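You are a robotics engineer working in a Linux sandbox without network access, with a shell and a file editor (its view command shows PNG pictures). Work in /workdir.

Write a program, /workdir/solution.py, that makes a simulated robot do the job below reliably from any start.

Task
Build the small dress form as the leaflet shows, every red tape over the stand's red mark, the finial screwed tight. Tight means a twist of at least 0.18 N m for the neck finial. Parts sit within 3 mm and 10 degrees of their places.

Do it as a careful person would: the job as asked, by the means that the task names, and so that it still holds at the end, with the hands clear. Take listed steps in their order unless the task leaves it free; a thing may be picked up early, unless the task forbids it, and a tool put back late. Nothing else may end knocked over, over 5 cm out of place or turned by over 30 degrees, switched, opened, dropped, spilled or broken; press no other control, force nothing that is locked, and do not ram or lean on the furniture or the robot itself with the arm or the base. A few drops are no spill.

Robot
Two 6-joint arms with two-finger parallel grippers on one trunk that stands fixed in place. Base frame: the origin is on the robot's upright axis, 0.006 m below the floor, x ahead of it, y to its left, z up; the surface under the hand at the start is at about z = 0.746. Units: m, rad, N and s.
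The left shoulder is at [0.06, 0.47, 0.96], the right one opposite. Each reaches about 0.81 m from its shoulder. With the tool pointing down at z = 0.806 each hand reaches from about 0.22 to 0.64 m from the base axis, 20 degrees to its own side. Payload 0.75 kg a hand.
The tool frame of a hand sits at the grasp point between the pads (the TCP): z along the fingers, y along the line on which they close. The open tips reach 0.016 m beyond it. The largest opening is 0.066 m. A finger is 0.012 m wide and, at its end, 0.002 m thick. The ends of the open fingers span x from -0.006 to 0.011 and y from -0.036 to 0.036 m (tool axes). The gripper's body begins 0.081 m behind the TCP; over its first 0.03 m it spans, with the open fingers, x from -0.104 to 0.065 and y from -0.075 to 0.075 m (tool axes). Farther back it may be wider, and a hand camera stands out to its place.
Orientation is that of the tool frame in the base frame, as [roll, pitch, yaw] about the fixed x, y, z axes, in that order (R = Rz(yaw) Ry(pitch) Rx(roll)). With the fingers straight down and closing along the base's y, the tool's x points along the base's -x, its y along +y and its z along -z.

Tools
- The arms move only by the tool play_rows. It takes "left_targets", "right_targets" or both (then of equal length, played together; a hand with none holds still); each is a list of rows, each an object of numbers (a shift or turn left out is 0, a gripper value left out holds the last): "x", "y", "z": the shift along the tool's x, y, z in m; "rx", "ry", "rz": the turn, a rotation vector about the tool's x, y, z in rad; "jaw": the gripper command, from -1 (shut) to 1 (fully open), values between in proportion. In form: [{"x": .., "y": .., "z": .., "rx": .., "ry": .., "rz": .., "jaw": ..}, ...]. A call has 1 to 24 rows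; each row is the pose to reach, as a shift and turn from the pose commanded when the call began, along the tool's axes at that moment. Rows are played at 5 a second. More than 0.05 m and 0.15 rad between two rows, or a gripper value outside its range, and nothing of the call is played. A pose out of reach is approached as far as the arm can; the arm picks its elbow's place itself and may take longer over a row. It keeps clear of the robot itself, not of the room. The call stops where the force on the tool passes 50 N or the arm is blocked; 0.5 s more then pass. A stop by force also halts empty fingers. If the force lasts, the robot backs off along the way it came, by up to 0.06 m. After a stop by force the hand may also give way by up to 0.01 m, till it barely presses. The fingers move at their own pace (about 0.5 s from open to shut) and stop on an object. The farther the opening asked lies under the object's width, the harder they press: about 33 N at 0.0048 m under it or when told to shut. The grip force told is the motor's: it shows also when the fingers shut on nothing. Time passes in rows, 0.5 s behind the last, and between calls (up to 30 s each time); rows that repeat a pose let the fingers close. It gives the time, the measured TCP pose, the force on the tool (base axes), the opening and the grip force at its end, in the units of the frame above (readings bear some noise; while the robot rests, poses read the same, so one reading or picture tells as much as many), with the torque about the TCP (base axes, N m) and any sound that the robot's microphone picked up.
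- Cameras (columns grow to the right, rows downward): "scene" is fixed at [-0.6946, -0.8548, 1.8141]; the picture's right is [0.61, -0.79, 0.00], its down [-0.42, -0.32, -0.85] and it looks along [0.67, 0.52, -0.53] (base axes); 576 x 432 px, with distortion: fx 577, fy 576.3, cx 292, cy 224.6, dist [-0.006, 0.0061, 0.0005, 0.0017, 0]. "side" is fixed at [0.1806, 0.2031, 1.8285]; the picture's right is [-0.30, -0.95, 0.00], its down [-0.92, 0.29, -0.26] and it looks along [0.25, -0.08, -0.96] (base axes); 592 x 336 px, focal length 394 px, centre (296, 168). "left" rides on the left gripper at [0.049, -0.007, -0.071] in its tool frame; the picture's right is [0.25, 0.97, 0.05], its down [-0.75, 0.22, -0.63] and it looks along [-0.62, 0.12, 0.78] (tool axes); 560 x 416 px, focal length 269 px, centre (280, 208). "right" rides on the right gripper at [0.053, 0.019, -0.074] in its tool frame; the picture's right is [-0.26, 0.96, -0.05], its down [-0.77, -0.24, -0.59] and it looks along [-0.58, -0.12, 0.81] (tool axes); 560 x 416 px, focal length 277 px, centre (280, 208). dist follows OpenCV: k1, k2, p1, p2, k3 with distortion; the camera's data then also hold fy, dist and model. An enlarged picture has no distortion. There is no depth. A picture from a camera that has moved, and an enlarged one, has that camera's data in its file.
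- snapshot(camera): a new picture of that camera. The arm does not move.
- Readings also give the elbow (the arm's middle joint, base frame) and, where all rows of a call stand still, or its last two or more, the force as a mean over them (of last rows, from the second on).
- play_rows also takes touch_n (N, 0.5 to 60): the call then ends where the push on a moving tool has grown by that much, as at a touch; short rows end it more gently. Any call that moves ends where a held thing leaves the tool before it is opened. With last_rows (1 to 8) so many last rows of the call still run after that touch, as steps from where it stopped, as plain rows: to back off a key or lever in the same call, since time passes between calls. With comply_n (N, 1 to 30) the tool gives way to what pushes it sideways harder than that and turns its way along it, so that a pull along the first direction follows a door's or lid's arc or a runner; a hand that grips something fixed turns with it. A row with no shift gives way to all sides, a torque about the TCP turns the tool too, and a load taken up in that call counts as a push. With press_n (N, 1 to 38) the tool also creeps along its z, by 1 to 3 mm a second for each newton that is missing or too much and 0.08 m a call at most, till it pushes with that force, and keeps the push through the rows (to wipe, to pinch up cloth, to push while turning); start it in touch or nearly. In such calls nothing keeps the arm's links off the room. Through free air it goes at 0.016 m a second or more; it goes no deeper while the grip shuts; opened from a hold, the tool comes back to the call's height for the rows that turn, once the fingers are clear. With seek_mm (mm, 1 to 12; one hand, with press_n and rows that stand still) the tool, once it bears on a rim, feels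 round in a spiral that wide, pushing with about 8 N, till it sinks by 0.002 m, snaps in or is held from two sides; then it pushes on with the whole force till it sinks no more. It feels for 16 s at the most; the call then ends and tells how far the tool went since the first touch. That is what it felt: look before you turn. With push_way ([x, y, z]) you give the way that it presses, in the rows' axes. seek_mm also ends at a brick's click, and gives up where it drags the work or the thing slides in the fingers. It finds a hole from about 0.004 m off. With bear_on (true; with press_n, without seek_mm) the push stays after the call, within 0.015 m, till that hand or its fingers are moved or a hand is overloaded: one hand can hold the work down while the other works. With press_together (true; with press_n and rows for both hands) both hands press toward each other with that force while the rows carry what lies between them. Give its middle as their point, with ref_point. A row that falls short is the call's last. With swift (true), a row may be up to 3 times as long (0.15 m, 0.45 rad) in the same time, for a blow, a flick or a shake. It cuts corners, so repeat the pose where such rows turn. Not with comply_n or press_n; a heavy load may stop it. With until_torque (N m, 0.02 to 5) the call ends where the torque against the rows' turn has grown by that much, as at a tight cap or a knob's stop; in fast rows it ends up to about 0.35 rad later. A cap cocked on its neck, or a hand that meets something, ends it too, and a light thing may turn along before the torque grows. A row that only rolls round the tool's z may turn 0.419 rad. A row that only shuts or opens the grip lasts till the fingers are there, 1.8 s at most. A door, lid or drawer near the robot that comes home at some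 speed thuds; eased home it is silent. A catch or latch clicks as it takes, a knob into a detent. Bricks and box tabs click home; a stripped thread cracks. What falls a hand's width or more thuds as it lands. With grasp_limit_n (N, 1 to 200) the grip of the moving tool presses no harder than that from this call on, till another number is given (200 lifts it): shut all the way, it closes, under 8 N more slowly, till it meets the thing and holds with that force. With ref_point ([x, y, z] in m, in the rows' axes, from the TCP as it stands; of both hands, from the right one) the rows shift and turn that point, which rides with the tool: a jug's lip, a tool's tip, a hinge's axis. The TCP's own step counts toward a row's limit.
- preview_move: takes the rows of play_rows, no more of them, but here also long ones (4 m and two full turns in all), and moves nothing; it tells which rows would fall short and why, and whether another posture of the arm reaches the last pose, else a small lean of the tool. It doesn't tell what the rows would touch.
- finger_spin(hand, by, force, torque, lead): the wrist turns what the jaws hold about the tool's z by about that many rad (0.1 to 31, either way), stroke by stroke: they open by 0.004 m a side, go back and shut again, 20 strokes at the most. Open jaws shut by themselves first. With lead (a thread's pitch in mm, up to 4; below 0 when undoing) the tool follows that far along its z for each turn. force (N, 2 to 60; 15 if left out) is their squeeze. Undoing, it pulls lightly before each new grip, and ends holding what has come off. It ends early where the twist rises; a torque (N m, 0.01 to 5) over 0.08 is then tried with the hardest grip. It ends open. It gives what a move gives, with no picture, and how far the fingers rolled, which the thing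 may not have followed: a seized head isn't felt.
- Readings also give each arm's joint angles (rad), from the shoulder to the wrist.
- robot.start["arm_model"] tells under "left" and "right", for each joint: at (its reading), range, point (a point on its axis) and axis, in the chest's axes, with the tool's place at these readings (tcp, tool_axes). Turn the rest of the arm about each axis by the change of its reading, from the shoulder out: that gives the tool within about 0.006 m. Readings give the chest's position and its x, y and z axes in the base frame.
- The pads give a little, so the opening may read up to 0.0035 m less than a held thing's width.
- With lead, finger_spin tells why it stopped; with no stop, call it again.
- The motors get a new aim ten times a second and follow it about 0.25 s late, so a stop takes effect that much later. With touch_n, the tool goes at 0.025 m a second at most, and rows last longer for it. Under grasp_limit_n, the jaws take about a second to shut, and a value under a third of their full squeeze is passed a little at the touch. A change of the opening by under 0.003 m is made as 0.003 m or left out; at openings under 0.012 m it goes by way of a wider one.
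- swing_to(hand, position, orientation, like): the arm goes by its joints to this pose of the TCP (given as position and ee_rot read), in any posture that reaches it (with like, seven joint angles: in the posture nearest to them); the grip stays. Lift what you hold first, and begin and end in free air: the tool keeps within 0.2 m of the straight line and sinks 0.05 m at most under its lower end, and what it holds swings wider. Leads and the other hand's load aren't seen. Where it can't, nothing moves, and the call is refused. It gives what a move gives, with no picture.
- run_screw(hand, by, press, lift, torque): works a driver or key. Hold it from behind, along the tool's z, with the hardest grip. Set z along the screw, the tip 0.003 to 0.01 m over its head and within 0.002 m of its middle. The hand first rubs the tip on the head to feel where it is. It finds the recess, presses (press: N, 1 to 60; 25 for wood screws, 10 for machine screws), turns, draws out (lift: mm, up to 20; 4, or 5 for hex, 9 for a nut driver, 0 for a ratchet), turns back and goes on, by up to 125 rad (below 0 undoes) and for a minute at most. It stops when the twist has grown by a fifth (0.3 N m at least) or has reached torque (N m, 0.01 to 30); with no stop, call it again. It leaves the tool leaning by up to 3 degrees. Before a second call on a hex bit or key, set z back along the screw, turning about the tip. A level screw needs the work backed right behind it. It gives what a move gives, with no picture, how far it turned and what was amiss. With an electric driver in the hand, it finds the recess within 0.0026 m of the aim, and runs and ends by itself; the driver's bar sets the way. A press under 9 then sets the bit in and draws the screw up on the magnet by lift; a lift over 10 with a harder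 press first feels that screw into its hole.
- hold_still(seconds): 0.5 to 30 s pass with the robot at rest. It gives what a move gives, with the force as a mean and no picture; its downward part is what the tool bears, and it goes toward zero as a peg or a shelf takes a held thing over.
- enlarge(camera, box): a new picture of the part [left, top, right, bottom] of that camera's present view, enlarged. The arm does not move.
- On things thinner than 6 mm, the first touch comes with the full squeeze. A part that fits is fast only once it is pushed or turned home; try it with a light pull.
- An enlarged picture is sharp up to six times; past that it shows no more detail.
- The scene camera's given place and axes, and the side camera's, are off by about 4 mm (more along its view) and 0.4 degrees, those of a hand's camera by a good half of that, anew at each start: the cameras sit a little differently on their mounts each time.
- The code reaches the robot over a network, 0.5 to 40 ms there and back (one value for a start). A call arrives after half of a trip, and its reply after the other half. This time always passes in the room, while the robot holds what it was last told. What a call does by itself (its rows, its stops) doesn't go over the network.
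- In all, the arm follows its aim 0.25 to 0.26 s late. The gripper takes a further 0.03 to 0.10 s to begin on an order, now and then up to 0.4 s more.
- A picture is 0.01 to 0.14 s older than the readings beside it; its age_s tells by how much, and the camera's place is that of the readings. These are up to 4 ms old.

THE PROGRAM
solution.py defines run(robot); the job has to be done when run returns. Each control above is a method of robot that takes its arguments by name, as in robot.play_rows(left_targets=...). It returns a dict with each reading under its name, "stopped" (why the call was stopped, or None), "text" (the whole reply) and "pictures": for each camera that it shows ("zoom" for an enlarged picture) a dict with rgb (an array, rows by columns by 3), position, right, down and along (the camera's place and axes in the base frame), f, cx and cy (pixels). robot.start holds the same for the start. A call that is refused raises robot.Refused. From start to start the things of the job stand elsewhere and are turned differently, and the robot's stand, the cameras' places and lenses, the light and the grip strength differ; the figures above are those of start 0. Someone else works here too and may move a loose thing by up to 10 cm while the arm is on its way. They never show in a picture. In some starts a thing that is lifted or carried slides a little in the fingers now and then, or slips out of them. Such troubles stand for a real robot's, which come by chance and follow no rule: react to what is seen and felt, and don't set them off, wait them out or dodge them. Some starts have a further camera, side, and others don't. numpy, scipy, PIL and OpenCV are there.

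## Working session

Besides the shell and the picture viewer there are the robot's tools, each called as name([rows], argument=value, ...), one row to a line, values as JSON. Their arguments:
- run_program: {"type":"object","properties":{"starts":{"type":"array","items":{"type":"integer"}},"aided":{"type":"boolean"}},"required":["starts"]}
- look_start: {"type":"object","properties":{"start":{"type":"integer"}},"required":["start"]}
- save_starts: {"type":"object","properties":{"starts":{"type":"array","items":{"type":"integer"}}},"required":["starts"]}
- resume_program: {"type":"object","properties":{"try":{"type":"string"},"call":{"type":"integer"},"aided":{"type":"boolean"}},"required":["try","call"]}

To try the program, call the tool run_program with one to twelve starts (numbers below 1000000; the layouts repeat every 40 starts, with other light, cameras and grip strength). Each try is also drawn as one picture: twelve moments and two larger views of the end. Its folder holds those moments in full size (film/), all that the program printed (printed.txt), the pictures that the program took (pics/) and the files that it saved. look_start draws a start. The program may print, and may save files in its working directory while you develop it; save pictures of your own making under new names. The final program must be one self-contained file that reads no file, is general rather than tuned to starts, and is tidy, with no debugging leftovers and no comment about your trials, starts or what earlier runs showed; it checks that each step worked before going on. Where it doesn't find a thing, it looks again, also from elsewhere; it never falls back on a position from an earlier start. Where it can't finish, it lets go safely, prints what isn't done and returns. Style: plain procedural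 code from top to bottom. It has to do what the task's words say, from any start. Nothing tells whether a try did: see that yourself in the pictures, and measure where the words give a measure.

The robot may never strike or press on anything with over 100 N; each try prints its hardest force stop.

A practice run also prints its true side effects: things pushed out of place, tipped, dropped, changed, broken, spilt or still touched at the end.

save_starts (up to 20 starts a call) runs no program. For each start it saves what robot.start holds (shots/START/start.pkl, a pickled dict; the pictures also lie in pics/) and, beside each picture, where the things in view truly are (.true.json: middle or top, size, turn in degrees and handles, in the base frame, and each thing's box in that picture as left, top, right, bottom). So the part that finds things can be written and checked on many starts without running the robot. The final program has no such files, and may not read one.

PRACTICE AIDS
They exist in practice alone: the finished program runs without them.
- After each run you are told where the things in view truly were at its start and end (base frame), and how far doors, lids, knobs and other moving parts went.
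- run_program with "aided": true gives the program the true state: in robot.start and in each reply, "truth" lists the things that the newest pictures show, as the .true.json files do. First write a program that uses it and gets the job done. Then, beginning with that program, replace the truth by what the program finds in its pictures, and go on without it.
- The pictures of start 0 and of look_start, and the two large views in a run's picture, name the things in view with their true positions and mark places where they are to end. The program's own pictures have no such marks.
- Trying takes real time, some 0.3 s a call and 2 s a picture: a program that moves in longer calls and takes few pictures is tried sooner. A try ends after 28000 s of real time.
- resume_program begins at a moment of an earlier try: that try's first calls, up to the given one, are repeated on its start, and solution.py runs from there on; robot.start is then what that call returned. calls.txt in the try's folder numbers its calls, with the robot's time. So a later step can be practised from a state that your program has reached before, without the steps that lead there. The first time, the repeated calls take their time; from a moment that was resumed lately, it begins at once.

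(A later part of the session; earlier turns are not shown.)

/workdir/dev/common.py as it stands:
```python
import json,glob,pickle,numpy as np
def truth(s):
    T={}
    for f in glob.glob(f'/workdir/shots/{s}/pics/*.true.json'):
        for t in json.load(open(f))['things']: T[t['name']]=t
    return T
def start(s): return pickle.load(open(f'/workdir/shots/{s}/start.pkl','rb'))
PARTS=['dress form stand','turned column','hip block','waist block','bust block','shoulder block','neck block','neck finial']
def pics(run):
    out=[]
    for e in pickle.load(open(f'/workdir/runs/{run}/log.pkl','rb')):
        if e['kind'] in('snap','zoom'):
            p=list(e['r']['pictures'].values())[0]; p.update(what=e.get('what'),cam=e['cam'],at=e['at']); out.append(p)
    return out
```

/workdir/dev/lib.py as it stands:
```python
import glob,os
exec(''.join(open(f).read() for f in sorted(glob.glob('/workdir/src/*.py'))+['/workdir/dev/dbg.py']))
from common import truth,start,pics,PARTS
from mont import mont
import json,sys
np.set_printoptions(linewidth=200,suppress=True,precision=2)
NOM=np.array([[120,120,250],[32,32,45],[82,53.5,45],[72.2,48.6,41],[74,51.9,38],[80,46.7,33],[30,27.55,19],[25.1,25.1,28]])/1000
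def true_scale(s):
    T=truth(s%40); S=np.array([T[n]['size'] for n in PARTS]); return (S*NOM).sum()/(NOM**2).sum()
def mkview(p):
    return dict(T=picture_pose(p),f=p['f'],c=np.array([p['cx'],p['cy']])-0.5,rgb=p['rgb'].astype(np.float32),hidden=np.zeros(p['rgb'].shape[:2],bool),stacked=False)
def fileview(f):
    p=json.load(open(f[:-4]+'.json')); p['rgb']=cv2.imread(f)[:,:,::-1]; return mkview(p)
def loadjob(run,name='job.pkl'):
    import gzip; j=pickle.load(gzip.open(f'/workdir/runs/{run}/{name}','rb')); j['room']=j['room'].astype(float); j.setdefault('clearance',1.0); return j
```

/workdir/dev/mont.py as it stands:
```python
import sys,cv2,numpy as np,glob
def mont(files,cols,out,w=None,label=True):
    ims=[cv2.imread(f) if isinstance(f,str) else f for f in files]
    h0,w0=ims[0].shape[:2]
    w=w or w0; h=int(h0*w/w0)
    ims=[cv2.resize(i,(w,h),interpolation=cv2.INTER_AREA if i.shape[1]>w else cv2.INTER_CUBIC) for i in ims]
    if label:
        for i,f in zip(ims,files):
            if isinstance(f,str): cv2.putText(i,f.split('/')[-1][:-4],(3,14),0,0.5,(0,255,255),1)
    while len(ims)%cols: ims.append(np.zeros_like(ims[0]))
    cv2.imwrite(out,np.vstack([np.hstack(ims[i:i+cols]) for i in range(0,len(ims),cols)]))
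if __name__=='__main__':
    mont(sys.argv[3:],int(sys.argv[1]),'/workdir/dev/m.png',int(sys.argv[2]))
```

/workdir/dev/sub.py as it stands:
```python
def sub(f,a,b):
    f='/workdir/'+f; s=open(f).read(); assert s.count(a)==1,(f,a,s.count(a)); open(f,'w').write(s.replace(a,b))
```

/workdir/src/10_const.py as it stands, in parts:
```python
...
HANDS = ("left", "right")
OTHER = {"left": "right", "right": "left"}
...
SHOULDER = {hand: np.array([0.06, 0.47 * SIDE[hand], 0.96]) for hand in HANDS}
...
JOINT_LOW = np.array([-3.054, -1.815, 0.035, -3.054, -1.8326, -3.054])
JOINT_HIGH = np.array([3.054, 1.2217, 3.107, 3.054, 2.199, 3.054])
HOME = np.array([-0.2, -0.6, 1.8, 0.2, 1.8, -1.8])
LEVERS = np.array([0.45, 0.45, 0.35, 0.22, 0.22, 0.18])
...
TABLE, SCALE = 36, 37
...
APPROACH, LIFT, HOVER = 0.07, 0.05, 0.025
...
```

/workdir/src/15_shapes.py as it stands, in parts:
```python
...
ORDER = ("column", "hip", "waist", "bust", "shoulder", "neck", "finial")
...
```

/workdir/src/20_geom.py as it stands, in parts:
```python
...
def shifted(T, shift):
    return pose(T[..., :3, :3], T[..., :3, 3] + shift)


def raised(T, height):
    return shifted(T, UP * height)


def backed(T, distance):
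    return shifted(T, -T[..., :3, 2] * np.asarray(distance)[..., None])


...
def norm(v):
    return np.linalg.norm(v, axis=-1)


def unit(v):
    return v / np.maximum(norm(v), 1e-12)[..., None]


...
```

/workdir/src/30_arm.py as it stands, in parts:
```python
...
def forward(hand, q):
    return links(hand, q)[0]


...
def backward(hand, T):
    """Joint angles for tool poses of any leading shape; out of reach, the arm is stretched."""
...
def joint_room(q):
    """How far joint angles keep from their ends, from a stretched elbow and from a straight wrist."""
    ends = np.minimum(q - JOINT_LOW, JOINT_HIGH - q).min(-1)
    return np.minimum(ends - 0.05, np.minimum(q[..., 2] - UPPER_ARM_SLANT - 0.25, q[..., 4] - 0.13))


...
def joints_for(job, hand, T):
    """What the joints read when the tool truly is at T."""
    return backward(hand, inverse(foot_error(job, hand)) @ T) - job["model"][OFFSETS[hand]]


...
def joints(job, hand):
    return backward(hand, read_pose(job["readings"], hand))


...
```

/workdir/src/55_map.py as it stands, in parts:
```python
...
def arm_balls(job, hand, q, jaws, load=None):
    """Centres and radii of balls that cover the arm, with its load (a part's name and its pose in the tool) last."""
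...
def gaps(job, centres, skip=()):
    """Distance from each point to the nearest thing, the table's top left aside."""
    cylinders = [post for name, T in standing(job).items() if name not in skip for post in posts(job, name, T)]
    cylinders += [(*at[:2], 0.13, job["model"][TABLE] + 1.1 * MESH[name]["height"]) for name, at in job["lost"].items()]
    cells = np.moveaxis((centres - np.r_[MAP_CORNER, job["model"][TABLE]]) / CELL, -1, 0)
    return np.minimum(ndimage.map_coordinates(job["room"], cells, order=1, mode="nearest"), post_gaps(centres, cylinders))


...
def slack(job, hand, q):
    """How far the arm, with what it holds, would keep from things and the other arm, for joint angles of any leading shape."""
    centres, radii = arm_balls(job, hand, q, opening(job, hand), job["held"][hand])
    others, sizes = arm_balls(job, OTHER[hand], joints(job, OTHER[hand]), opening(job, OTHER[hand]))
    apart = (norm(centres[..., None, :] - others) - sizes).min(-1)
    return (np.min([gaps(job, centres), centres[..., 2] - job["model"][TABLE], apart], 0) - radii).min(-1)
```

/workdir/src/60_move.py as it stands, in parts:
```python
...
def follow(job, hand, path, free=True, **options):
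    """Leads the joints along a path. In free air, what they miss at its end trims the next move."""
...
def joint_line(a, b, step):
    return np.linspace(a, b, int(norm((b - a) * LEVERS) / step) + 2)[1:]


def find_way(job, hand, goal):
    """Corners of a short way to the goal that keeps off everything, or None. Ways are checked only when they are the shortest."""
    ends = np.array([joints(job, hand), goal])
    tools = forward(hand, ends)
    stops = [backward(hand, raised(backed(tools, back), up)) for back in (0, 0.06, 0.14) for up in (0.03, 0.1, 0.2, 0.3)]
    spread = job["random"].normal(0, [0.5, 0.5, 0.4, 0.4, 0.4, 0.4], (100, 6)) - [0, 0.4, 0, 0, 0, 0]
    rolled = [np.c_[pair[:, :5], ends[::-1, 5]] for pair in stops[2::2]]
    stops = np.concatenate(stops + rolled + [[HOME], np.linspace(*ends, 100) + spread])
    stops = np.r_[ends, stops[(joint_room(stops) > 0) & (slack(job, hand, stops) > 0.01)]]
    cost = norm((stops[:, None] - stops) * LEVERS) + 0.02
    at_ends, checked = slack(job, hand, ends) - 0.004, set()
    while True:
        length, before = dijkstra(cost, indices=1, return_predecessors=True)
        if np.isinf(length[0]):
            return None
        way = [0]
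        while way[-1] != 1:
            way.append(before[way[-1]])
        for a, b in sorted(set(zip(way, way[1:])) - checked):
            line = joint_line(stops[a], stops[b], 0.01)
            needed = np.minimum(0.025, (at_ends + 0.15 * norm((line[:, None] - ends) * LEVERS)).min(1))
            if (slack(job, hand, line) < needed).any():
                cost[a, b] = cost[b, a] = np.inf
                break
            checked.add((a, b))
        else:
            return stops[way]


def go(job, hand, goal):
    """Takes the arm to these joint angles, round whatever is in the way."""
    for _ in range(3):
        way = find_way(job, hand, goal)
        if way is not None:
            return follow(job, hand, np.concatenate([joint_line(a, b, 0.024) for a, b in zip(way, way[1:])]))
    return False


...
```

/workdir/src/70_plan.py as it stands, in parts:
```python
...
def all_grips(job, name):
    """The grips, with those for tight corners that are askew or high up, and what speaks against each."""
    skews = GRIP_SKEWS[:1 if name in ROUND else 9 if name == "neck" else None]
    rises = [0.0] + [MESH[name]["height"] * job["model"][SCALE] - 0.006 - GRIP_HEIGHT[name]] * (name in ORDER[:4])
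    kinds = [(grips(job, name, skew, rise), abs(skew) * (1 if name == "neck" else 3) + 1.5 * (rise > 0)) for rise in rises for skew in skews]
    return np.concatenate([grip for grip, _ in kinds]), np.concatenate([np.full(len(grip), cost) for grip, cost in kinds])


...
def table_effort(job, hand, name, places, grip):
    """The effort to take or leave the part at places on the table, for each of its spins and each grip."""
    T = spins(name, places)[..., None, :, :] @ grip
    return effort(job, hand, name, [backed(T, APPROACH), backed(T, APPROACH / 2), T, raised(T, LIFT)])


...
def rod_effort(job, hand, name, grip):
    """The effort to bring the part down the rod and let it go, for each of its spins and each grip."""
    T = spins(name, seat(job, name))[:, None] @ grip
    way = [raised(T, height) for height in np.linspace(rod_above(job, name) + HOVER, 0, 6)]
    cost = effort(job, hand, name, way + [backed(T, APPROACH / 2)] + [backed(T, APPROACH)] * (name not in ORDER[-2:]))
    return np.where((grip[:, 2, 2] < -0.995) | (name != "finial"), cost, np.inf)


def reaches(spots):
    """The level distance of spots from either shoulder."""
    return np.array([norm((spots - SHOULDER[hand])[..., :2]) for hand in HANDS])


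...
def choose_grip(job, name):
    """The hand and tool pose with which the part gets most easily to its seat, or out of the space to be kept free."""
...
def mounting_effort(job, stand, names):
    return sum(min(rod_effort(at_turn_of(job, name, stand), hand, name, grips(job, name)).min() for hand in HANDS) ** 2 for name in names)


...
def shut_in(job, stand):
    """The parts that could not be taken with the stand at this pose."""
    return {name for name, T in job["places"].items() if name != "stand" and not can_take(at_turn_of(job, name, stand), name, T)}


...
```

View /workdir/dev/m.png

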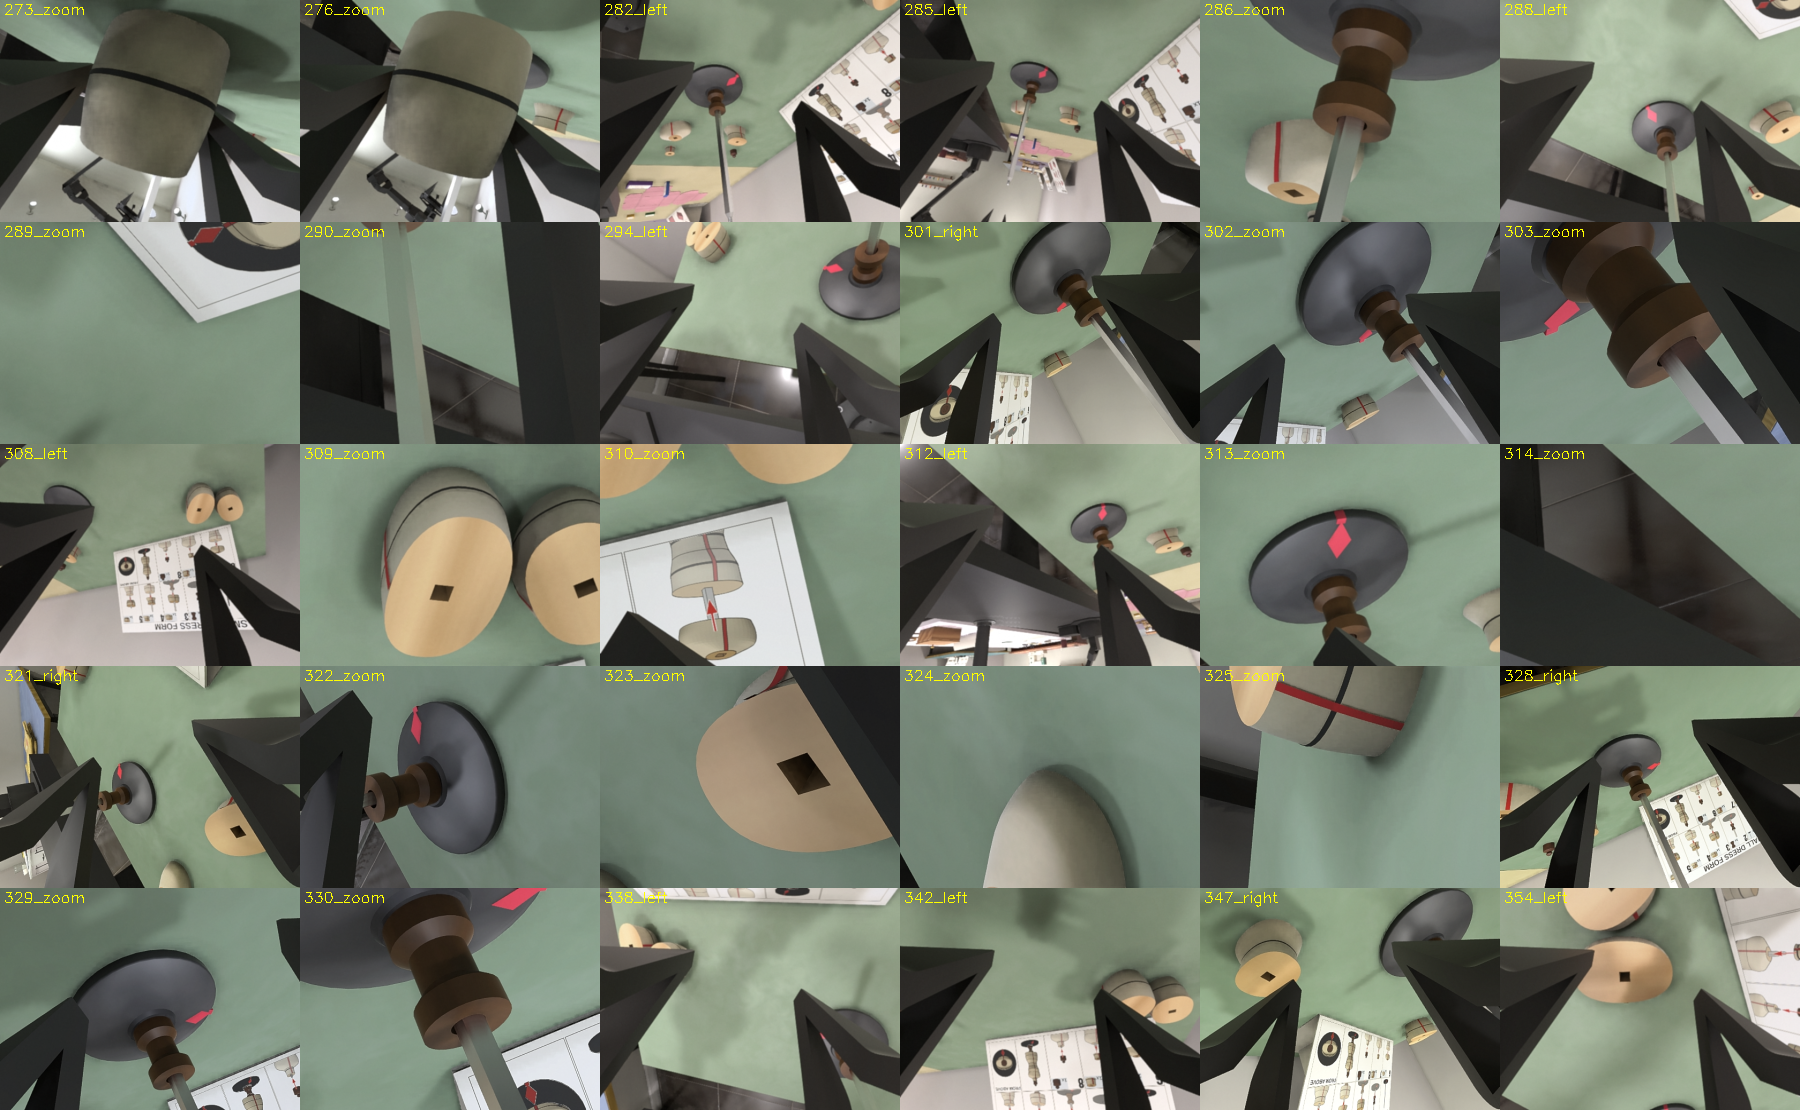

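```bash
cd /workdir; cat src/30_arm.py src/50_calib.py; cd dev; cat > /tmp/a.py <<'E'
from lib import *
import glob
for run,name,pk in (('035_start40','finial','job517.pkl'),('035_start25','neck','job472.pkl')):
    job=loadjob(run,pk); job['clearance']=1.0; S=job['places']['stand']; print(run,S[:3,3],reaches(S[:3,3]),job['model'][SCALE],job['places'][name][:3,3])
    for c in (1,0.05):
      job['clearance']=c
      for h in HANDS:
        g=all_grips(job,name)[0]
        print(c,h,'rod',rod_effort(job,h,name,g).min(),'table',table_effort(job,h,name,job['places'][name],g).min())
    job['clearance']=1
    for d in (0,-0.004,-0.008,-0.012,-0.02,-0.03):
        P=shifted(S,d*unit((S[:3,3]-SHOULDER['left'])*[1,1,0])); print(d,[round(mounting_effort(job,P,[n]),2) for n in ORDER],shut_in(job,P))
E
PYTHONPATH=. python3 /tmp/a.py
```

```text
# ---------------------------------------------------------------- the arms' geometry

def links(hand, q):
    """For joint angles of any leading shape: the tool's pose, the elbow, the wrist and the forearm's axes."""
    way = -SIDE[hand]
    waist = rot_z(way * q[..., 0])
    elbow = SHOULDER[hand] + (waist @ rot_y(q[..., 1] + UPPER_ARM_SLANT))[..., 2] * UPPER_ARM
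    forearm = waist @ rot_y(q[..., 1] + q[..., 2]) @ rot_z(way * q[..., 3])
    wrist = elbow + forearm[..., 2] * FOREARM
    R = forearm @ rot_y(q[..., 4]) @ rot_z(way * q[..., 5])
    return pose(R, wrist + R[..., 2] * HAND_LENGTH), elbow, wrist, forearm


def forward(hand, q):
    return links(hand, q)[0]


def jacobian(hand, q, point):
    T, elbow, wrist, forearm = links(hand, q)
    way = -SIDE[hand]
    level = rot_z(way * q[0])[:, 1]
    axes = np.array([way * UP, level, level, way * forearm[:, 2], forearm[:, 1], way * T[:3, 2]])
    return np.c_[np.cross(axes, point - np.array([SHOULDER[hand]] * 2 + [elbow] + [wrist] * 3)), axes].T


def backward(hand, T):
    """Joint angles for tool poses of any leading shape; out of reach, the arm is stretched."""
    way, R = -SIDE[hand], T[..., :3, :3]
    w = T[..., :3, 3] - R[..., 2] * HAND_LENGTH - SHOULDER[hand]
    heading = np.arctan2(w[..., 1], w[..., 0])
    bend = np.arccos(np.clip((norm(w) ** 2 - UPPER_ARM ** 2 - FOREARM ** 2) / (2 * UPPER_ARM * FOREARM), -1, 1))
    lean = np.arctan2(norm(w[..., :2]), w[..., 2]) - np.arctan2(FOREARM * np.sin(bend), UPPER_ARM + FOREARM * np.cos(bend))
    W = rot_y(-lean - bend) @ rot_z(-heading) @ R
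    return np.stack([way * heading, lean - UPPER_ARM_SLANT, bend + UPPER_ARM_SLANT, way * np.arctan2(W[..., 1, 2], W[..., 0, 2]),
                     np.arccos(np.clip(W[..., 2, 2], -1, 1)), way * np.arctan2(W[..., 2, 1], -W[..., 2, 0])], -1)


def joint_room(q):
    """How far joint angles keep from their ends, from a stretched elbow and from a straight wrist."""
    ends = np.minimum(q - JOINT_LOW, JOINT_HIGH - q).min(-1)
    return np.minimum(ends - 0.05, np.minimum(q[..., 2] - UPPER_ARM_SLANT - 0.25, q[..., 4] - 0.13))


def foot_error(job, hand):
    return nudged(pose(np.eye(3), SHOULDER[hand]), job["model"][FOOT[hand]]) @ pose(np.eye(3), -SHOULDER[hand])


def true_pose(job, hand, q):
    """Where the tool truly is when the joints read q."""
    return foot_error(job, hand) @ forward(hand, q + job["model"][OFFSETS[hand]])


def joints_for(job, hand, T):
    """What the joints read when the tool truly is at T."""
    return backward(hand, inverse(foot_error(job, hand)) @ T) - job["model"][OFFSETS[hand]]


def read_pose(readings, hand):
    return pose(Rotation.from_euler("xyz", readings[hand + "_ee_rot"]).as_matrix(), readings[hand + "_position"])


def joints(job, hand):
    return backward(hand, read_pose(job["readings"], hand))


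def tool_pose(job, hand):
    return true_pose(job, hand, joints(job, hand))


def opening(job, hand):
    return job["readings"][hand + "_opening"]



def held_pose(job, hand):
    return tool_pose(job, hand) @ job["held"][hand][1]


def tool_for(job, hand, T):
    """The tool pose that brings the held part to T."""
    return T @ inverse(job["held"][hand][1])


# ---------------------------------------------------------------- calibrating the arms on what they see

def camera_pose(job, hand, q):
    """Where the hand's camera truly is when the joints read q."""
    return true_pose(job, hand, q) @ nudged(job["mount"][hand], job["model"][MOUNT[hand]])


def sighting_from(view, fit):
    """A fit as a pose in the camera's frame, for a part of scale 1, with the matrix that weighs its errors."""
    local = inverse(view["T"]) @ fit["T"]
    turn = np.kron(np.eye(2), view["T"][:3, :3])
    doubt = np.linalg.inv(turn.T @ fit["info"] @ turn + np.diag([1e2] * 3 + [1.0] * 3))
    doubt[:3, :3] += np.eye(3) * (0.0001 + 0.0004 * norm(local[:3, 3])) ** 2 + np.outer(local[:3, 3], local[:3, 3]) * 0.006 ** 2
    doubt[3:, 3:] += np.eye(3) * 0.01 ** 2 + np.outer(local[:3, 2], local[:3, 2])
    return dict(hand=view["hand"], q=view["q"], name=fit["name"], local=pose(local[:3, :3], local[:3, 3] / fit["scale"]),
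                weigh=np.linalg.inv(np.linalg.cholesky(doubt)), score=fit["score"], misfit=0.0)


def sighted_pose(job, sighting):
    local = sighting["local"]
    return camera_pose(job, sighting["hand"], sighting["q"]) @ pose(local[:3, :3], local[:3, 3] * job["model"][SCALE])


def calibrate(job):
    """Adjusts the model till all sightings of a part that stayed put agree on one upright place on the table."""
    sightings = job["sightings"]
    spots = sorted({s["spot"] for s in sightings})
    places = np.array([np.median([sighted_pose(job, s)[:2, 3] for s in sightings if s["spot"] == spot], 0) for spot in spots])
    size = len(PRIOR) + places.size
    for lenience in (3, 3) if job["calibrated"] else (200, 100, 50, 25, 12, 6, 4, 3, 3):
        info = np.diag(np.r_[1 / PRIOR_SPREAD ** 2, np.ones(places.size)])
        pull = np.r_[(PRIOR - job["model"]) / PRIOR_SPREAD ** 2, np.zeros(places.size)]
        for s in sightings:
            hand, k = s["hand"], spots.index(s["spot"])
            q = s["q"] + job["model"][OFFSETS[hand]]
            camera, T, tool = camera_pose(job, hand, s["q"]), sighted_pose(job, s), forward(hand, q)[:3, :3]
            lever = T[:3, 3] - camera[:3, 3]
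            J = np.zeros((6, size))
            J[:, OFFSETS[hand]] = jacobian(hand, q, T[:3, 3])
            J[:, MOUNT[hand]] = np.block([[tool, -cross_matrix(lever) @ tool], [0 * tool, tool]])
            J[:, FOOT[hand]] = np.block([[np.eye(3), -cross_matrix(T[:3, 3] - SHOULDER[hand])], [0 * tool, np.eye(3)]])
            J[:3, SCALE] = lever / job["model"][SCALE]
            J[[0, 1, 2], [len(PRIOR) + 2 * k, len(PRIOR) + 2 * k + 1, TABLE]] = -1
            weigh = s["weigh"] @ np.kron(np.eye(2), camera[:3, :3].T)
            miss = weigh @ np.r_[T[:3, 3] - np.r_[places[k], job["model"][TABLE]], np.cross(UP, T[:3, 2])]
            s["misfit"], J = norm(miss), weigh @ J
            trust = 1 / (1 + (s["misfit"] / lenience) ** 2) ** 1.5
            info += trust * J.T @ J
            pull -= trust * J.T @ miss
        step = np.linalg.solve(info, pull)
        job["model"] = job["model"] + step[:len(PRIOR)]
        places = places + step[len(PRIOR):].reshape(places.shape)Traceback (most recent call last):
  File "/tmp/a.py", line 1, in <module>
    from lib import *
  File "/workdir/dev/lib.py", line 2, in <module>
    exec(''.join(open(f).read() for f in sorted(glob.glob('/workdir/src/*.py'))+['/workdir/dev/dbg.py']))
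    ~~~~^^^^^^^^^^^^^^^^^^^^^^^^^^^^^^^^^^^^^^^^^^^^^^^^^^^^^^^^^^^^^^^^^^^^^^^^^^^^^^^^^^^^^^^^^^^^^^^^^
  File "<string>", line 2, in <module>
ModuleNotFoundError: No module named 'cv2'
```

```bash
cd /workdir/dev; echo $PYTHONPATH; cp /tmp/a.py tmpa.py; python3 tmpa.py
```

```text
035_start40 [0.45 0.11 0.75] [0.53 0.7 ] 1.0468612911925408 [ 0.37 -0.11  0.75]
1 left rod inf table 0.1374734369368266
1 right rod inf table 0.033888285172681804
0.05 left rod inf table 0.1374734369368266
0.05 right rod inf table 0.033888285172681804
0 [np.float64(0.0), np.float64(0.0), np.float64(0.0), np.float64(0.0), np.float64(0.0), np.float64(0.0), np.float64(inf)] set()
-0.004 [np.float64(0.0), np.float64(0.0), np.float64(0.0), np.float64(0.0), np.float64(0.0), np.float64(0.0), np.float64(0.55)] set()
-0.008 [np.float64(0.0), np.float64(0.0), np.float64(0.0), np.float64(0.0), np.float64(0.0), np.float64(0.0), np.float64(0.13)] set()
-0.012 [np.float64(0.0), np.float64(0.0), np.float64(0.0), np.float64(0.0), np.float64(0.0), np.float64(0.0), np.float64(0.04)] set()
-0.02 [np.float64(0.0), np.float64(0.0), np.float64(0.0), np.float64(0.0), np.float64(0.0), np.float64(0.0), np.float64(0.01)] set()
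-0.03 [np.float64(0.0), np.float64(0.0), np.float64(0.0), np.float64(0.0), np.float64(0.0), np.float64(0.0), np.float64(0.0)] set()
035_start25 [0.43 0.15 0.73] [0.49 0.73] 0.9634394441523629 [0.57 0.07 0.74]
1 left rod 0.03133455330911924 table inf
1 right rod 0.19743894607721468 table inf
0.05 left rod 0.03133455330911924 table inf
0.05 right rod 0.19743894607721468 table inf
0 [np.float64(0.0), np.float64(0.0), np.float64(0.0), np.float64(0.0), np.float64(0.0), np.float64(0.0), np.float64(0.0)] {'neck'}
-0.004 [np.float64(0.0), np.float64(0.01), np.float64(0.0), np.float64(0.0), np.float64(0.0), np.float64(0.0), np.float64(0.0)] {'neck'}
-0.008 [np.float64(0.0), np.float64(0.01), np.float64(0.0), np.float64(0.0), np.float64(0.0), np.float64(0.0), np.float64(0.0)] {'neck'}
-0.012 [np.float64(0.0), np.float64(0.01), np.float64(0.0), np.float64(0.0), np.float64(0.0), np.float64(0.0), np.float64(0.0)] {'neck'}
-0.02 [np.float64(0.0), np.float64(0.01), np.float64(0.0), np.float64(0.0), np.float64(0.0), np.float64(0.0), np.float64(0.0)] set()
-0.03 [np.float64(0.0), np.float64(0.01), np.float64(0.0), np.float64(0.0), np.float64(0.0), np.float64(0.0), np.float64(0.0)] {'neck'}
```

```bash
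cd /workdir/runs; sed -n 37,57p 035_start36/log.txt | cut -c1-150; for d in 035_start*; do echo $d $(grep -E "STAND|SLIDE|> thread_on" $d/log.txt | sed -E 's/ *STAND \[ *([0-9]+)\.[0-9]* +(-?[0-9]+)\.[0-9]* *\].*/\1,\2/; s/ *SLIDE.*/SL/; s/ *> thread_on (.).*/\1/' | tr '\n' ' '); done
```

```text
 STAND [381.04 164.78] 178.9311
 > take left hip call 264 t 262 cpu 48
  look 267 left hip True 0.92 1.0 off [ 1.4  1.  -0.6  0.  -0.1  0.3] err [12.1 -1.2 -0.1 -0.4  0. ]
  in hand 272 hip 0.96 1.0 opening 0.0659 moved [-0.1  0.2 -0.   0.  -0.1  0. ] err [11.7 -1.2 -0.3 -0.4  0. ]
  in hand 275 hip 0.95 1.0 opening 0.0494 moved [ 0.6 -0.2  0.1  0.1  0.1 -0. ] err [11.4 -1.6 -0.1 -0.2  0. ]
 > thread_on left call 275 t 277 cpu 48
  look 278 right stand True 0.9 0.77 off [ 0.5  1.9 -2.9 -0.2  0.   0.2] err [11.6 -1.3 -2.7  0.2  0. ]
  in hand 279 hip 0.94 1.0 opening 0.0494 moved [-0.2 -0.1  0.2  0.1  0.1  0. ] err [10.3 -3.   0.2 -0.7  0. ]
  in hand 282 hip 0.92 1.0 opening 0.0494 moved [-0.1  0.1 -0.1  0.   0.1 -0. ] err [10.4 -2.8  0.4 -0.9  0. ]
  AT TIP hip left true miss [-0.11 -0.74] yaw -0.1
  lower 167 (tip-8) lag -0.7 [1.02 0.19] [0.3, 0.1, 1.5]
  lower 149 (tip-26) lag 1.7 [-0.05 -0.09] [-0.2, 0.6, 2.7]
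  lower 130 (tip-45) lag 1.2 [0.16 0.05] [-0.3, -0.1, 1.3]
  lower 90 (tip-85) lag 2.0 [ 0.53 -1.07] [-1.6, 0.5, 1.5]
  lower 50 (tip-125) lag 2.5 [ 0.73 -1.09] [-0.8, 0.0, 1.6]
  lower 10 (tip-165) lag 1.9 [ 0.95 -1.46] [-0.9, -0.1, 2.1]
  lower -7 (tip-182) lag 7.1 [ 2.36 -2.78] [-1.9, 2.8, 10.0]
  look 299 left hip True 0.93 0.74 off [ 2.  -2.6 -1.  -0.   0.2 -0.3] err [10.  -3.1 -0.3 -0.4  0. ]
 look 302 left stand True 0.95 0.95 off [ 3.  -2.2 -1.2 -0.   0.1  0.3] err [11.  -2.4 -1.  -0.8  0. ]
 look 305 left stand True 0.97 0.83 off [-0.3 -1.2 -0.4 -0.1 -0.1  0.1] err [10.7 -3.6 -0.8 -0.7  0. ]
 STAND [383.9  162.01] 179.2665
035_start25 SL 394,140 427,164 l 429,163 SL 429,164 427,161 SL 427,161 430,164 SL 429,164 419,163 l 422,159 l 425,156 l 428,154 l
035_start30 SL 496,14 421,83 421,83 r 421,84 r 422,85 r 423,86 l 423,86 r 423,86 r 423,86
035_start33 SL 426,142 381,131 l 381,131 l
035_start34 SL 544,-151 468,-139 r 469,-137 r 473,-135 r 474,-133 r 475,-132 r 476,-131 r 476,-132
035_start35 SL 405,-11 371,-43 370,-43 r 370,-43 r 370,-42 l
035_start36 379,167 l 381,164 l 383,162 l 384,160 l 385,160 l 385,160 l 386,158
035_start37 SL 556,6 402,-84 l 404,-84 r 406,-80 r 408,-79 r 408,-78 r 409,-78 r 409,-78
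035_start38 387,76 r 387,76 l 388,76 l 388,77 r 387,76 l 388,77 r 387,76
035_start39 SL 480,-43 421,-107 r 421,-106 r 422,-106 r 423,-105 r 423,-105 r 423,-104 r 424,-105
035_start40 SL 535,19 441,113 l 441,112 l 443,111 l 445,108 l 447,107 l 447,107 l
035_start43 278,80 l 278,80 l 278,80 l 278,81 r 277,82 r 278,80 l 278,80
035_start45 SL 421,3 348,44 347,44 r 349,45 r 349,45 l 350,45 l 350,45 r 350,45 r 350,45
```

```bash
cd /workdir; grep -nE "SETBACK|^ *> " runs/035_start37/log.txt | cut -c1-120 | head -40; cat dev/sub.py dev/sim.py
```

```text
1: > clear_hands call 2 t 3 cpu 0
2: > survey call 8 t 20 cpu 0
3: > make_sure_of neck call 110 t 107 cpu 19
5: > slide_stand call 113 t 119 cpu 19
7:  > clear_space call 113 t 119 cpu 24
8:   > take left column call 113 t 119 cpu 25
12:   > set_down left call 121 t 132 cpu 25
22: > take left column call 158 t 213 cpu 28
26: > thread_on left call 168 t 229 cpu 29
40: > take left hip call 191 t 265 cpu 30
44: > set_down left call 200 t 279 cpu 30
50: > take right hip call 217 t 312 cpu 32
54: > thread_on right call 228 t 329 cpu 33
69: > take left waist call 255 t 365 cpu 34
73: > set_down left call 267 t 390 cpu 35
79: > take right waist call 286 t 435 cpu 37
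81: SETBACK 288 the right hand finds no free way
82: > take right waist call 288 t 441 cpu 37
84: SETBACK 289 the right hand finds no free way
85: > take right waist call 289 t 442 cpu 37
87: SETBACK 290 the right hand finds no free way
88: > take right waist call 290 t 443 cpu 37
90: SETBACK 291 the right hand finds no free way
91: > take right waist call 291 t 444 cpu 38
93: SETBACK 292 the right hand finds no free way
94: > take right waist call 292 t 445 cpu 38
98: > thread_on right call 304 t 458 cpu 38
110: > take right bust call 328 t 489 cpu 40
114: > set_down right call 341 t 510 cpu 40
120: > take right bust call 357 t 547 cpu 42
124: > thread_on right call 367 t 559 cpu 43
138: > take right shoulder call 394 t 606 cpu 44
142: > thread_on right call 406 t 622 cpu 45
155: > take right neck call 435 t 666 cpu 47
159: > thread_on right call 450 t 686 cpu 47
171: > take right finial call 473 t 724 cpu 49
175: > screw_on right call 483 t 736 cpu 49
214: > clear_hands call 802 t 1132 cpu 52
def sub(f,a,b):
    f='/workdir/'+f; s=open(f).read(); assert s.count(a)==1,(f,a,s.count(a)); open(f,'w').write(s.replace(a,b))
from offline import *
import lib
G=choose_grip.__globals__
def ftake(job,h,n,T):
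    g=inverse(job['places'].pop(n))@T; job['held'][h]=(n,inverse(g)); sk=round(np.degrees(np.arcsin(min(abs(g[:2 if n=='neck' else 1,1]))))) if n not in ROUND else 0
    o.append(' %s:%s%d%s%s'%(n[:2],h[0].upper(),round(np.degrees(np.arctan2(-g[2,2],-g[2,0]))),'s%d'%sk if sk else '','^'*bool(g[2,3]>GRIP_HEIGHT[n]+0.0095)))
def fput(job,h):
    n=job['held'][h][0]; job['places'][n]=on_table(job,choose_stopover(job,h)); job['held'][h]=None; o.append('>')
def fon(job,h): job['mounted'].append(job['held'][h][0]); job['held'][h]=None
def fslide(job):
    h,hold,goal,space,names=choose_slide(job); tw=twist_between(job['places']['stand'],goal); G['clear_space'](job,space,names)
    o.append(' [S%s %dmm %d° %ds]'%(h[0],norm(tw[:3])*1000,np.degrees(tw[5]),time.time()-t)); job['places']['stand']=goal
_nr=no_room
def fnr(job,why): o.append(' !(%s)'%why[-32:]); _nr(job,why)
G.update(take=ftake,set_down=fput,thread_on=fon,screw_on=fon,slide_stand=fslide,no_room=fnr,measure_stand=lambda *a:None,way_round_known=lambda *a:True,set_jaws=lambda *a:None)
for a in sys.argv[1:]:
    try: job=fake(int(a)) if a.isdigit() else loadjob(a,'job0.pkl')
    except KeyError: print(a,'no data'); continue
    o=[]; t=time.time()
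    try: build(job)
    except (Setback,RuntimeError) as e: o.append(' FAIL '+repr(e)[:60])
    print(a,'%ds'%(time.time()-t),''.join(o),flush=True)
```

```bash
cd /workdir/dev; cat > tmpa.py <<'E'
from lib import *
import time
for run,name,pk in (('035_start37','waist','job288.pkl'),('031_start25','neck','job442.pkl')):
    job=loadjob(run,pk); h,T=choose_grip(job,name); g=joints_for(job,h,backed(T,APPROACH)); q=joints(job,h)
    print(run,h,'q',q,'goal',g,'slack',slack(job,h,np.array([q,g]))*1000, 'other',joints(job,OTHER[h])-HOME)
    print(T[:3,3],T[:3,2],{n:P[:2,3] for n,P in job['places'].items()})
    c,r=arm_balls(job,h,g,0.066); gg=gaps(job,c)-r; k=gg.argsort()[:4]; print(k,gg[k]*1000,c[k])
    for b in (0,.03,.06,.1,.14):
        print(b,[ (round(float(slack(job,h,x))*1000),round(float(joint_room(x)),2)) for up in (0,.01,.03,.06,.1,.2) for x in [backward(h,raised(backed(forward(h,g),b),up))]])
    t=time.time(); print([find_way(job,h,g) is not None for _ in range(10)],time.time()-t)
E
python3 tmpa.py
```

```text
035_start37 right q [ 1.38  0.59  1.88 -1.82  0.64  2.31] goal [ 1.37  0.62  1.89 -1.88  0.6   2.41] slack [22.02 16.02] other [ 0.01  0.   -0.01 -0.01  0.01  0.01]
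[0.34 0.03 0.78] [ 0.7   0.44 -0.56] {'finial': array([ 0.44, -0.24]), 'neck': array([0.38, 0.1 ]), 'bust': array([ 0.52, -0.17]), 'shoulder': array([ 0.3 , -0.31]), 'stand': array([ 0.41, -0.08]), 'waist': array([0.35, 0.04])}
[15 12 14 11] [16.02 19.48 23.94 27.55] [[ 0.21 -0.03  0.82]
 [ 0.2   0.02  0.87]
 [ 0.21 -0.05  0.82]
 [ 0.21 -0.    0.87]]
0 [(16, 0.47), (16, 0.46), (20, 0.45), (40, 0.44), (75, 0.44), (80, 0.52)]
0.03 [(-2, 0.49), (4, 0.49), (20, 0.48), (48, 0.47), (80, 0.47), (80, 0.57)]
0.06 [(5, 0.52), (15, 0.51), (35, 0.5), (64, 0.5), (80, 0.51), (80, 0.63)]
0.1 [(27, 0.56), (37, 0.55), (56, 0.55), (80, 0.55), (80, 0.58), (80, 0.72)]
0.14 [(47, 0.6), (56, 0.6), (74, 0.61), (80, 0.62), (80, 0.66), (80, 0.82)]
[True, True, True, True, True, True, True, True, True, True] 0.2217392921447754
031_start25 left q [ 1.38  0.84  0.86 -0.48  1.66  2.19] goal [ 0.71  0.87  1.04 -0.09  0.86 -2.82] slack [73.37 12.4 ] other [-0.01  0.   -0.    0.01 -0.   -0.01]
[0.56 0.07 0.76] [ 0.3  -0.17 -0.94] {'finial': array([0.3 , 0.23]), 'neck': array([0.57, 0.07]), 'stand': array([0.37, 0.1 ])}
[ 7 17 19 46] [12.4  15.81 25.87 31.49] [[0.54 0.15 0.91]
 [0.43 0.13 0.89]
 [0.44 0.13 0.91]
 [0.55 0.14 0.88]]
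0 [(12, 0.18), (12, 0.18), (12, 0.17), (12, 0.16), (12, 0.16), (45, -0.09)]
0.03 [(7, 0.18), (7, 0.18), (7, 0.17), (7, 0.17), (9, 0.16), (56, -0.25)]
0.06 [(1, 0.18), (1, 0.18), (1, 0.17), (1, 0.17), (22, 0.16), (66, -0.25)]
0.1 [(-3, 0.18), (-3, 0.18), (-1, 0.17), (16, 0.17), (28, 0.16), (80, -0.25)]
0.14 [(5, 0.18), (11, 0.18), (19, 0.17), (26, 0.17), (44, 0.16), (80, -0.25)]
[True, True, True, True, False, True, False, False, True, True] 12.435448169708252
```

```bash
cd /workdir; sed -n 79,97p runs/035_start37/log.txt | cut -c1-700; grep -h ODD runs/03*/log.txt | sed -E 's/[0-9.]+/N/g' | cut -c1-200 | sort | uniq -c | sort -rn | head
```

```text
 > take right waist call 286 t 435 cpu 37
  ODD 288 play_rows {'right hand out of reach, approached as far as the arm can': "row 11 (row 11: the arm would meet the robot's body; short by 0.003 m and 0.0 rad)"}
 SETBACK 288 the right hand finds no free way
 > take right waist call 288 t 441 cpu 37
  ODD 289 play_rows {'right hand out of reach, approached as far as the arm can': "row 1 (row 1: the arm would meet the robot's body; short by 0.008 m and 0.035 rad)"}
 SETBACK 289 the right hand finds no free way
 > take right waist call 289 t 442 cpu 37
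  ODD 290 play_rows {'right hand out of reach, approached as far as the arm can': "row 1 (row 1: the arm would meet the robot's body; short by 0.007 m and 0.035 rad)"}
 SETBACK 290 the right hand finds no free way
 > take right waist call 290 t 443 cpu 37
  ODD 291 play_rows {'right hand out of reach, approached as far as the arm can': "row 1 (row 1: the arm would meet the robot's body; short by 0.008 m and 0.035 rad)"}
 SETBACK 291 the right hand finds no free way
 > take right waist call 291 t 444 cpu 38
  ODD 292 play_rows {'right hand out of reach, approached as far as the arm can': "row 1 (row 1: the arm would meet the robot's body; short by 0.006 m and 0.035 rad)"}
 SETBACK 292 the right hand finds no free way
 > take right waist call 292 t 445 cpu 38
  look 294 right waist True 0.9 0.88 off [-0.3  0.2 -0.2  0.2  0.1  0. ] err [-7.2  2.1  0.4 -0.1  0. ]
  in hand 301 waist 0.79 0.92 opening 0.0655 moved [ 0.3 -0.4  0.6  0.1 -0.   0. ] err [-6.9  1.3  0.6 -0.1  0. ]
  in hand 304 waist 0.87 0.92 opening 0.0408 moved [-0.2  0.6  0.2  0.3 -0.1 -0. ] err [-6.1  1.3  0.5 -0.   0. ]
     29   ODD N play_rows {'stopped': 'stopped in row N (left hand): the torque grew by the amount asked; the commanded pose is now the measured one', 'stopped in row N (left hand)': 'the torque grew by the a
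      5   ODD N play_rows {'right hand out of reach, approached as far as the arm can': "row N (row N: the arm would meet the robot's body; short by N m and N rad)"}
      3   ODD N play_rows {'stopped': 'stopped in row N (right hand): the held thing left the tool; the commanded pose is now the measured one', 'stopped in row N (right hand)': 'the held thing left the tool;
      3   ODD N play_rows {'right hand out of reach, approached as far as the arm can': 'row N (row N: joint N at its end (N is at the shoulder); short by N m and N rad)'}
      2   ODD N play_rows {'stopped': 'stopped in row N (left hand): the held thing left the tool; the commanded pose is now the measured one', 'stopped in row N (left hand)': 'the held thing left the tool; t
      2   ODD N play_rows {'stopped': 'stopped in row N (left hand): the held thing left the tool; the commanded pose is now the measured one', 'heard': 'thud', 'stopped in row N (left hand)': 'the held thing
      1  ODD N play_rows {'stopped': 'stopped in row N (left hand): the torque grew by the amount asked; the commanded pose is now the measured one', 'stopped in row N (left hand)': 'the torque grew by the am
```

```bash
cd /workdir/dev; cp -r ../src src_bak4; cat > tmpe.py <<'E'
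from sub import sub
sub('src/60_move.py','''def find_way(job, hand, goal):
    """Corners of a short way to the goal that keeps off everything, or None. Ways are checked only when they are the shortest."""
    ends = np.array([joints(job, hand), goal])
    tools = forward(hand, ends)
    stops = [backward(hand, raised(backed(tools, back), up)) for back in (0, 0.06, 0.14) for up in (0.03, 0.1, 0.2, 0.3)]
    spread = job["random"].normal(0, [0.5, 0.5, 0.4, 0.4, 0.4, 0.4], (100, 6)) - [0, 0.4, 0, 0, 0, 0]
    rolled = [np.c_[pair[:, :5], ends[::-1, 5]] for pair in stops[2::2]]
    stops = np.concatenate(stops + rolled + [[HOME], np.linspace(*ends, 100) + spread])
''','''def way_out(job, hand, q):
    """Joint angles that lead from q into ever freer air."""
    way = [q]
    for size in (0.02, 0.02, 0.03, 0.04, 0.05, 0.07):
        tries = np.clip(way[-1] + unit(job["random"].normal(size=(60, 6))) * size / LEVERS, JOINT_LOW + 0.06, JOINT_HIGH - 0.06)
        way.append(tries[np.argmax(slack(job, hand, tries) + 0.1 * forward(hand, tries)[:, 2, 3] + np.minimum(joint_room(tries), 0))])
    return np.array(way[1:])


def find_way(job, hand, goal, margin):
    """Corners of a short way to the goal that keeps off everything, or None. Ways are checked only when they are the shortest."""
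    ends = np.array([joints(job, hand), goal])
    tools = forward(hand, ends)
    stops = [backward(hand, raised(backed(tools, back), up)) for back in (0, 0.06, 0.14) for up in (0.03, 0.1, 0.2, 0.3)]
    spread = job["random"].normal(0, [0.5, 0.5, 0.4, 0.4, 0.4, 0.4], (100, 6)) - [0, 0.4, 0, 0, 0, 0]
    stops = np.concatenate(stops + [way_out(job, hand, q) for q in ends] + [[HOME], np.linspace(*ends, 100) + spread])
''')
sub('src/60_move.py','''np.minimum(0.025, (at_ends + 0.15 * norm(''','''np.minimum(margin, (at_ends + 6 * margin * norm(''')
sub('src/60_move.py','''    for _ in range(3):
        way = find_way(job, hand, goal)
        if way is not None:
            return follow(job, hand, np.concatenate([joint_line(a, b, 0.024) for a, b in zip(way, way[1:])]))
''','''    for margin in (0.025, 0.02, 0.015):
        way = find_way(job, hand, goal, margin)
        if way is not None:
            path = np.concatenate([joint_line(a, b, 0.024) for a, b in zip(way, way[1:])])
            return follow(job, hand, path) or norm((joints(job, hand) - goal) * LEVERS) < 0.03
''')
E
python3 tmpe.py; cat > tmpa.py <<'E'
from lib import *
import time
for run,name,pk in (('031_start25','neck','job442.pkl'),):
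    job=loadjob(run,pk); h,T=choose_grip(job,name); g=joints_for(job,h,backed(T,APPROACH)); q=joints(job,h)
    for m in (.025,.02,.015):
        t=time.time(); print([find_way(job,h,g,m) is not None for _ in range(10)],time.time()-t)
E
python3 tmpa.py
```

```text
[True, True, True, True, True, True, True, True, True, True] 6.048717260360718
[True, True, True, True, True, True, True, True, True, True] 5.1231091022491455
[True, True, True, True, True, True, True, True, True, True] 5.523625135421753
```

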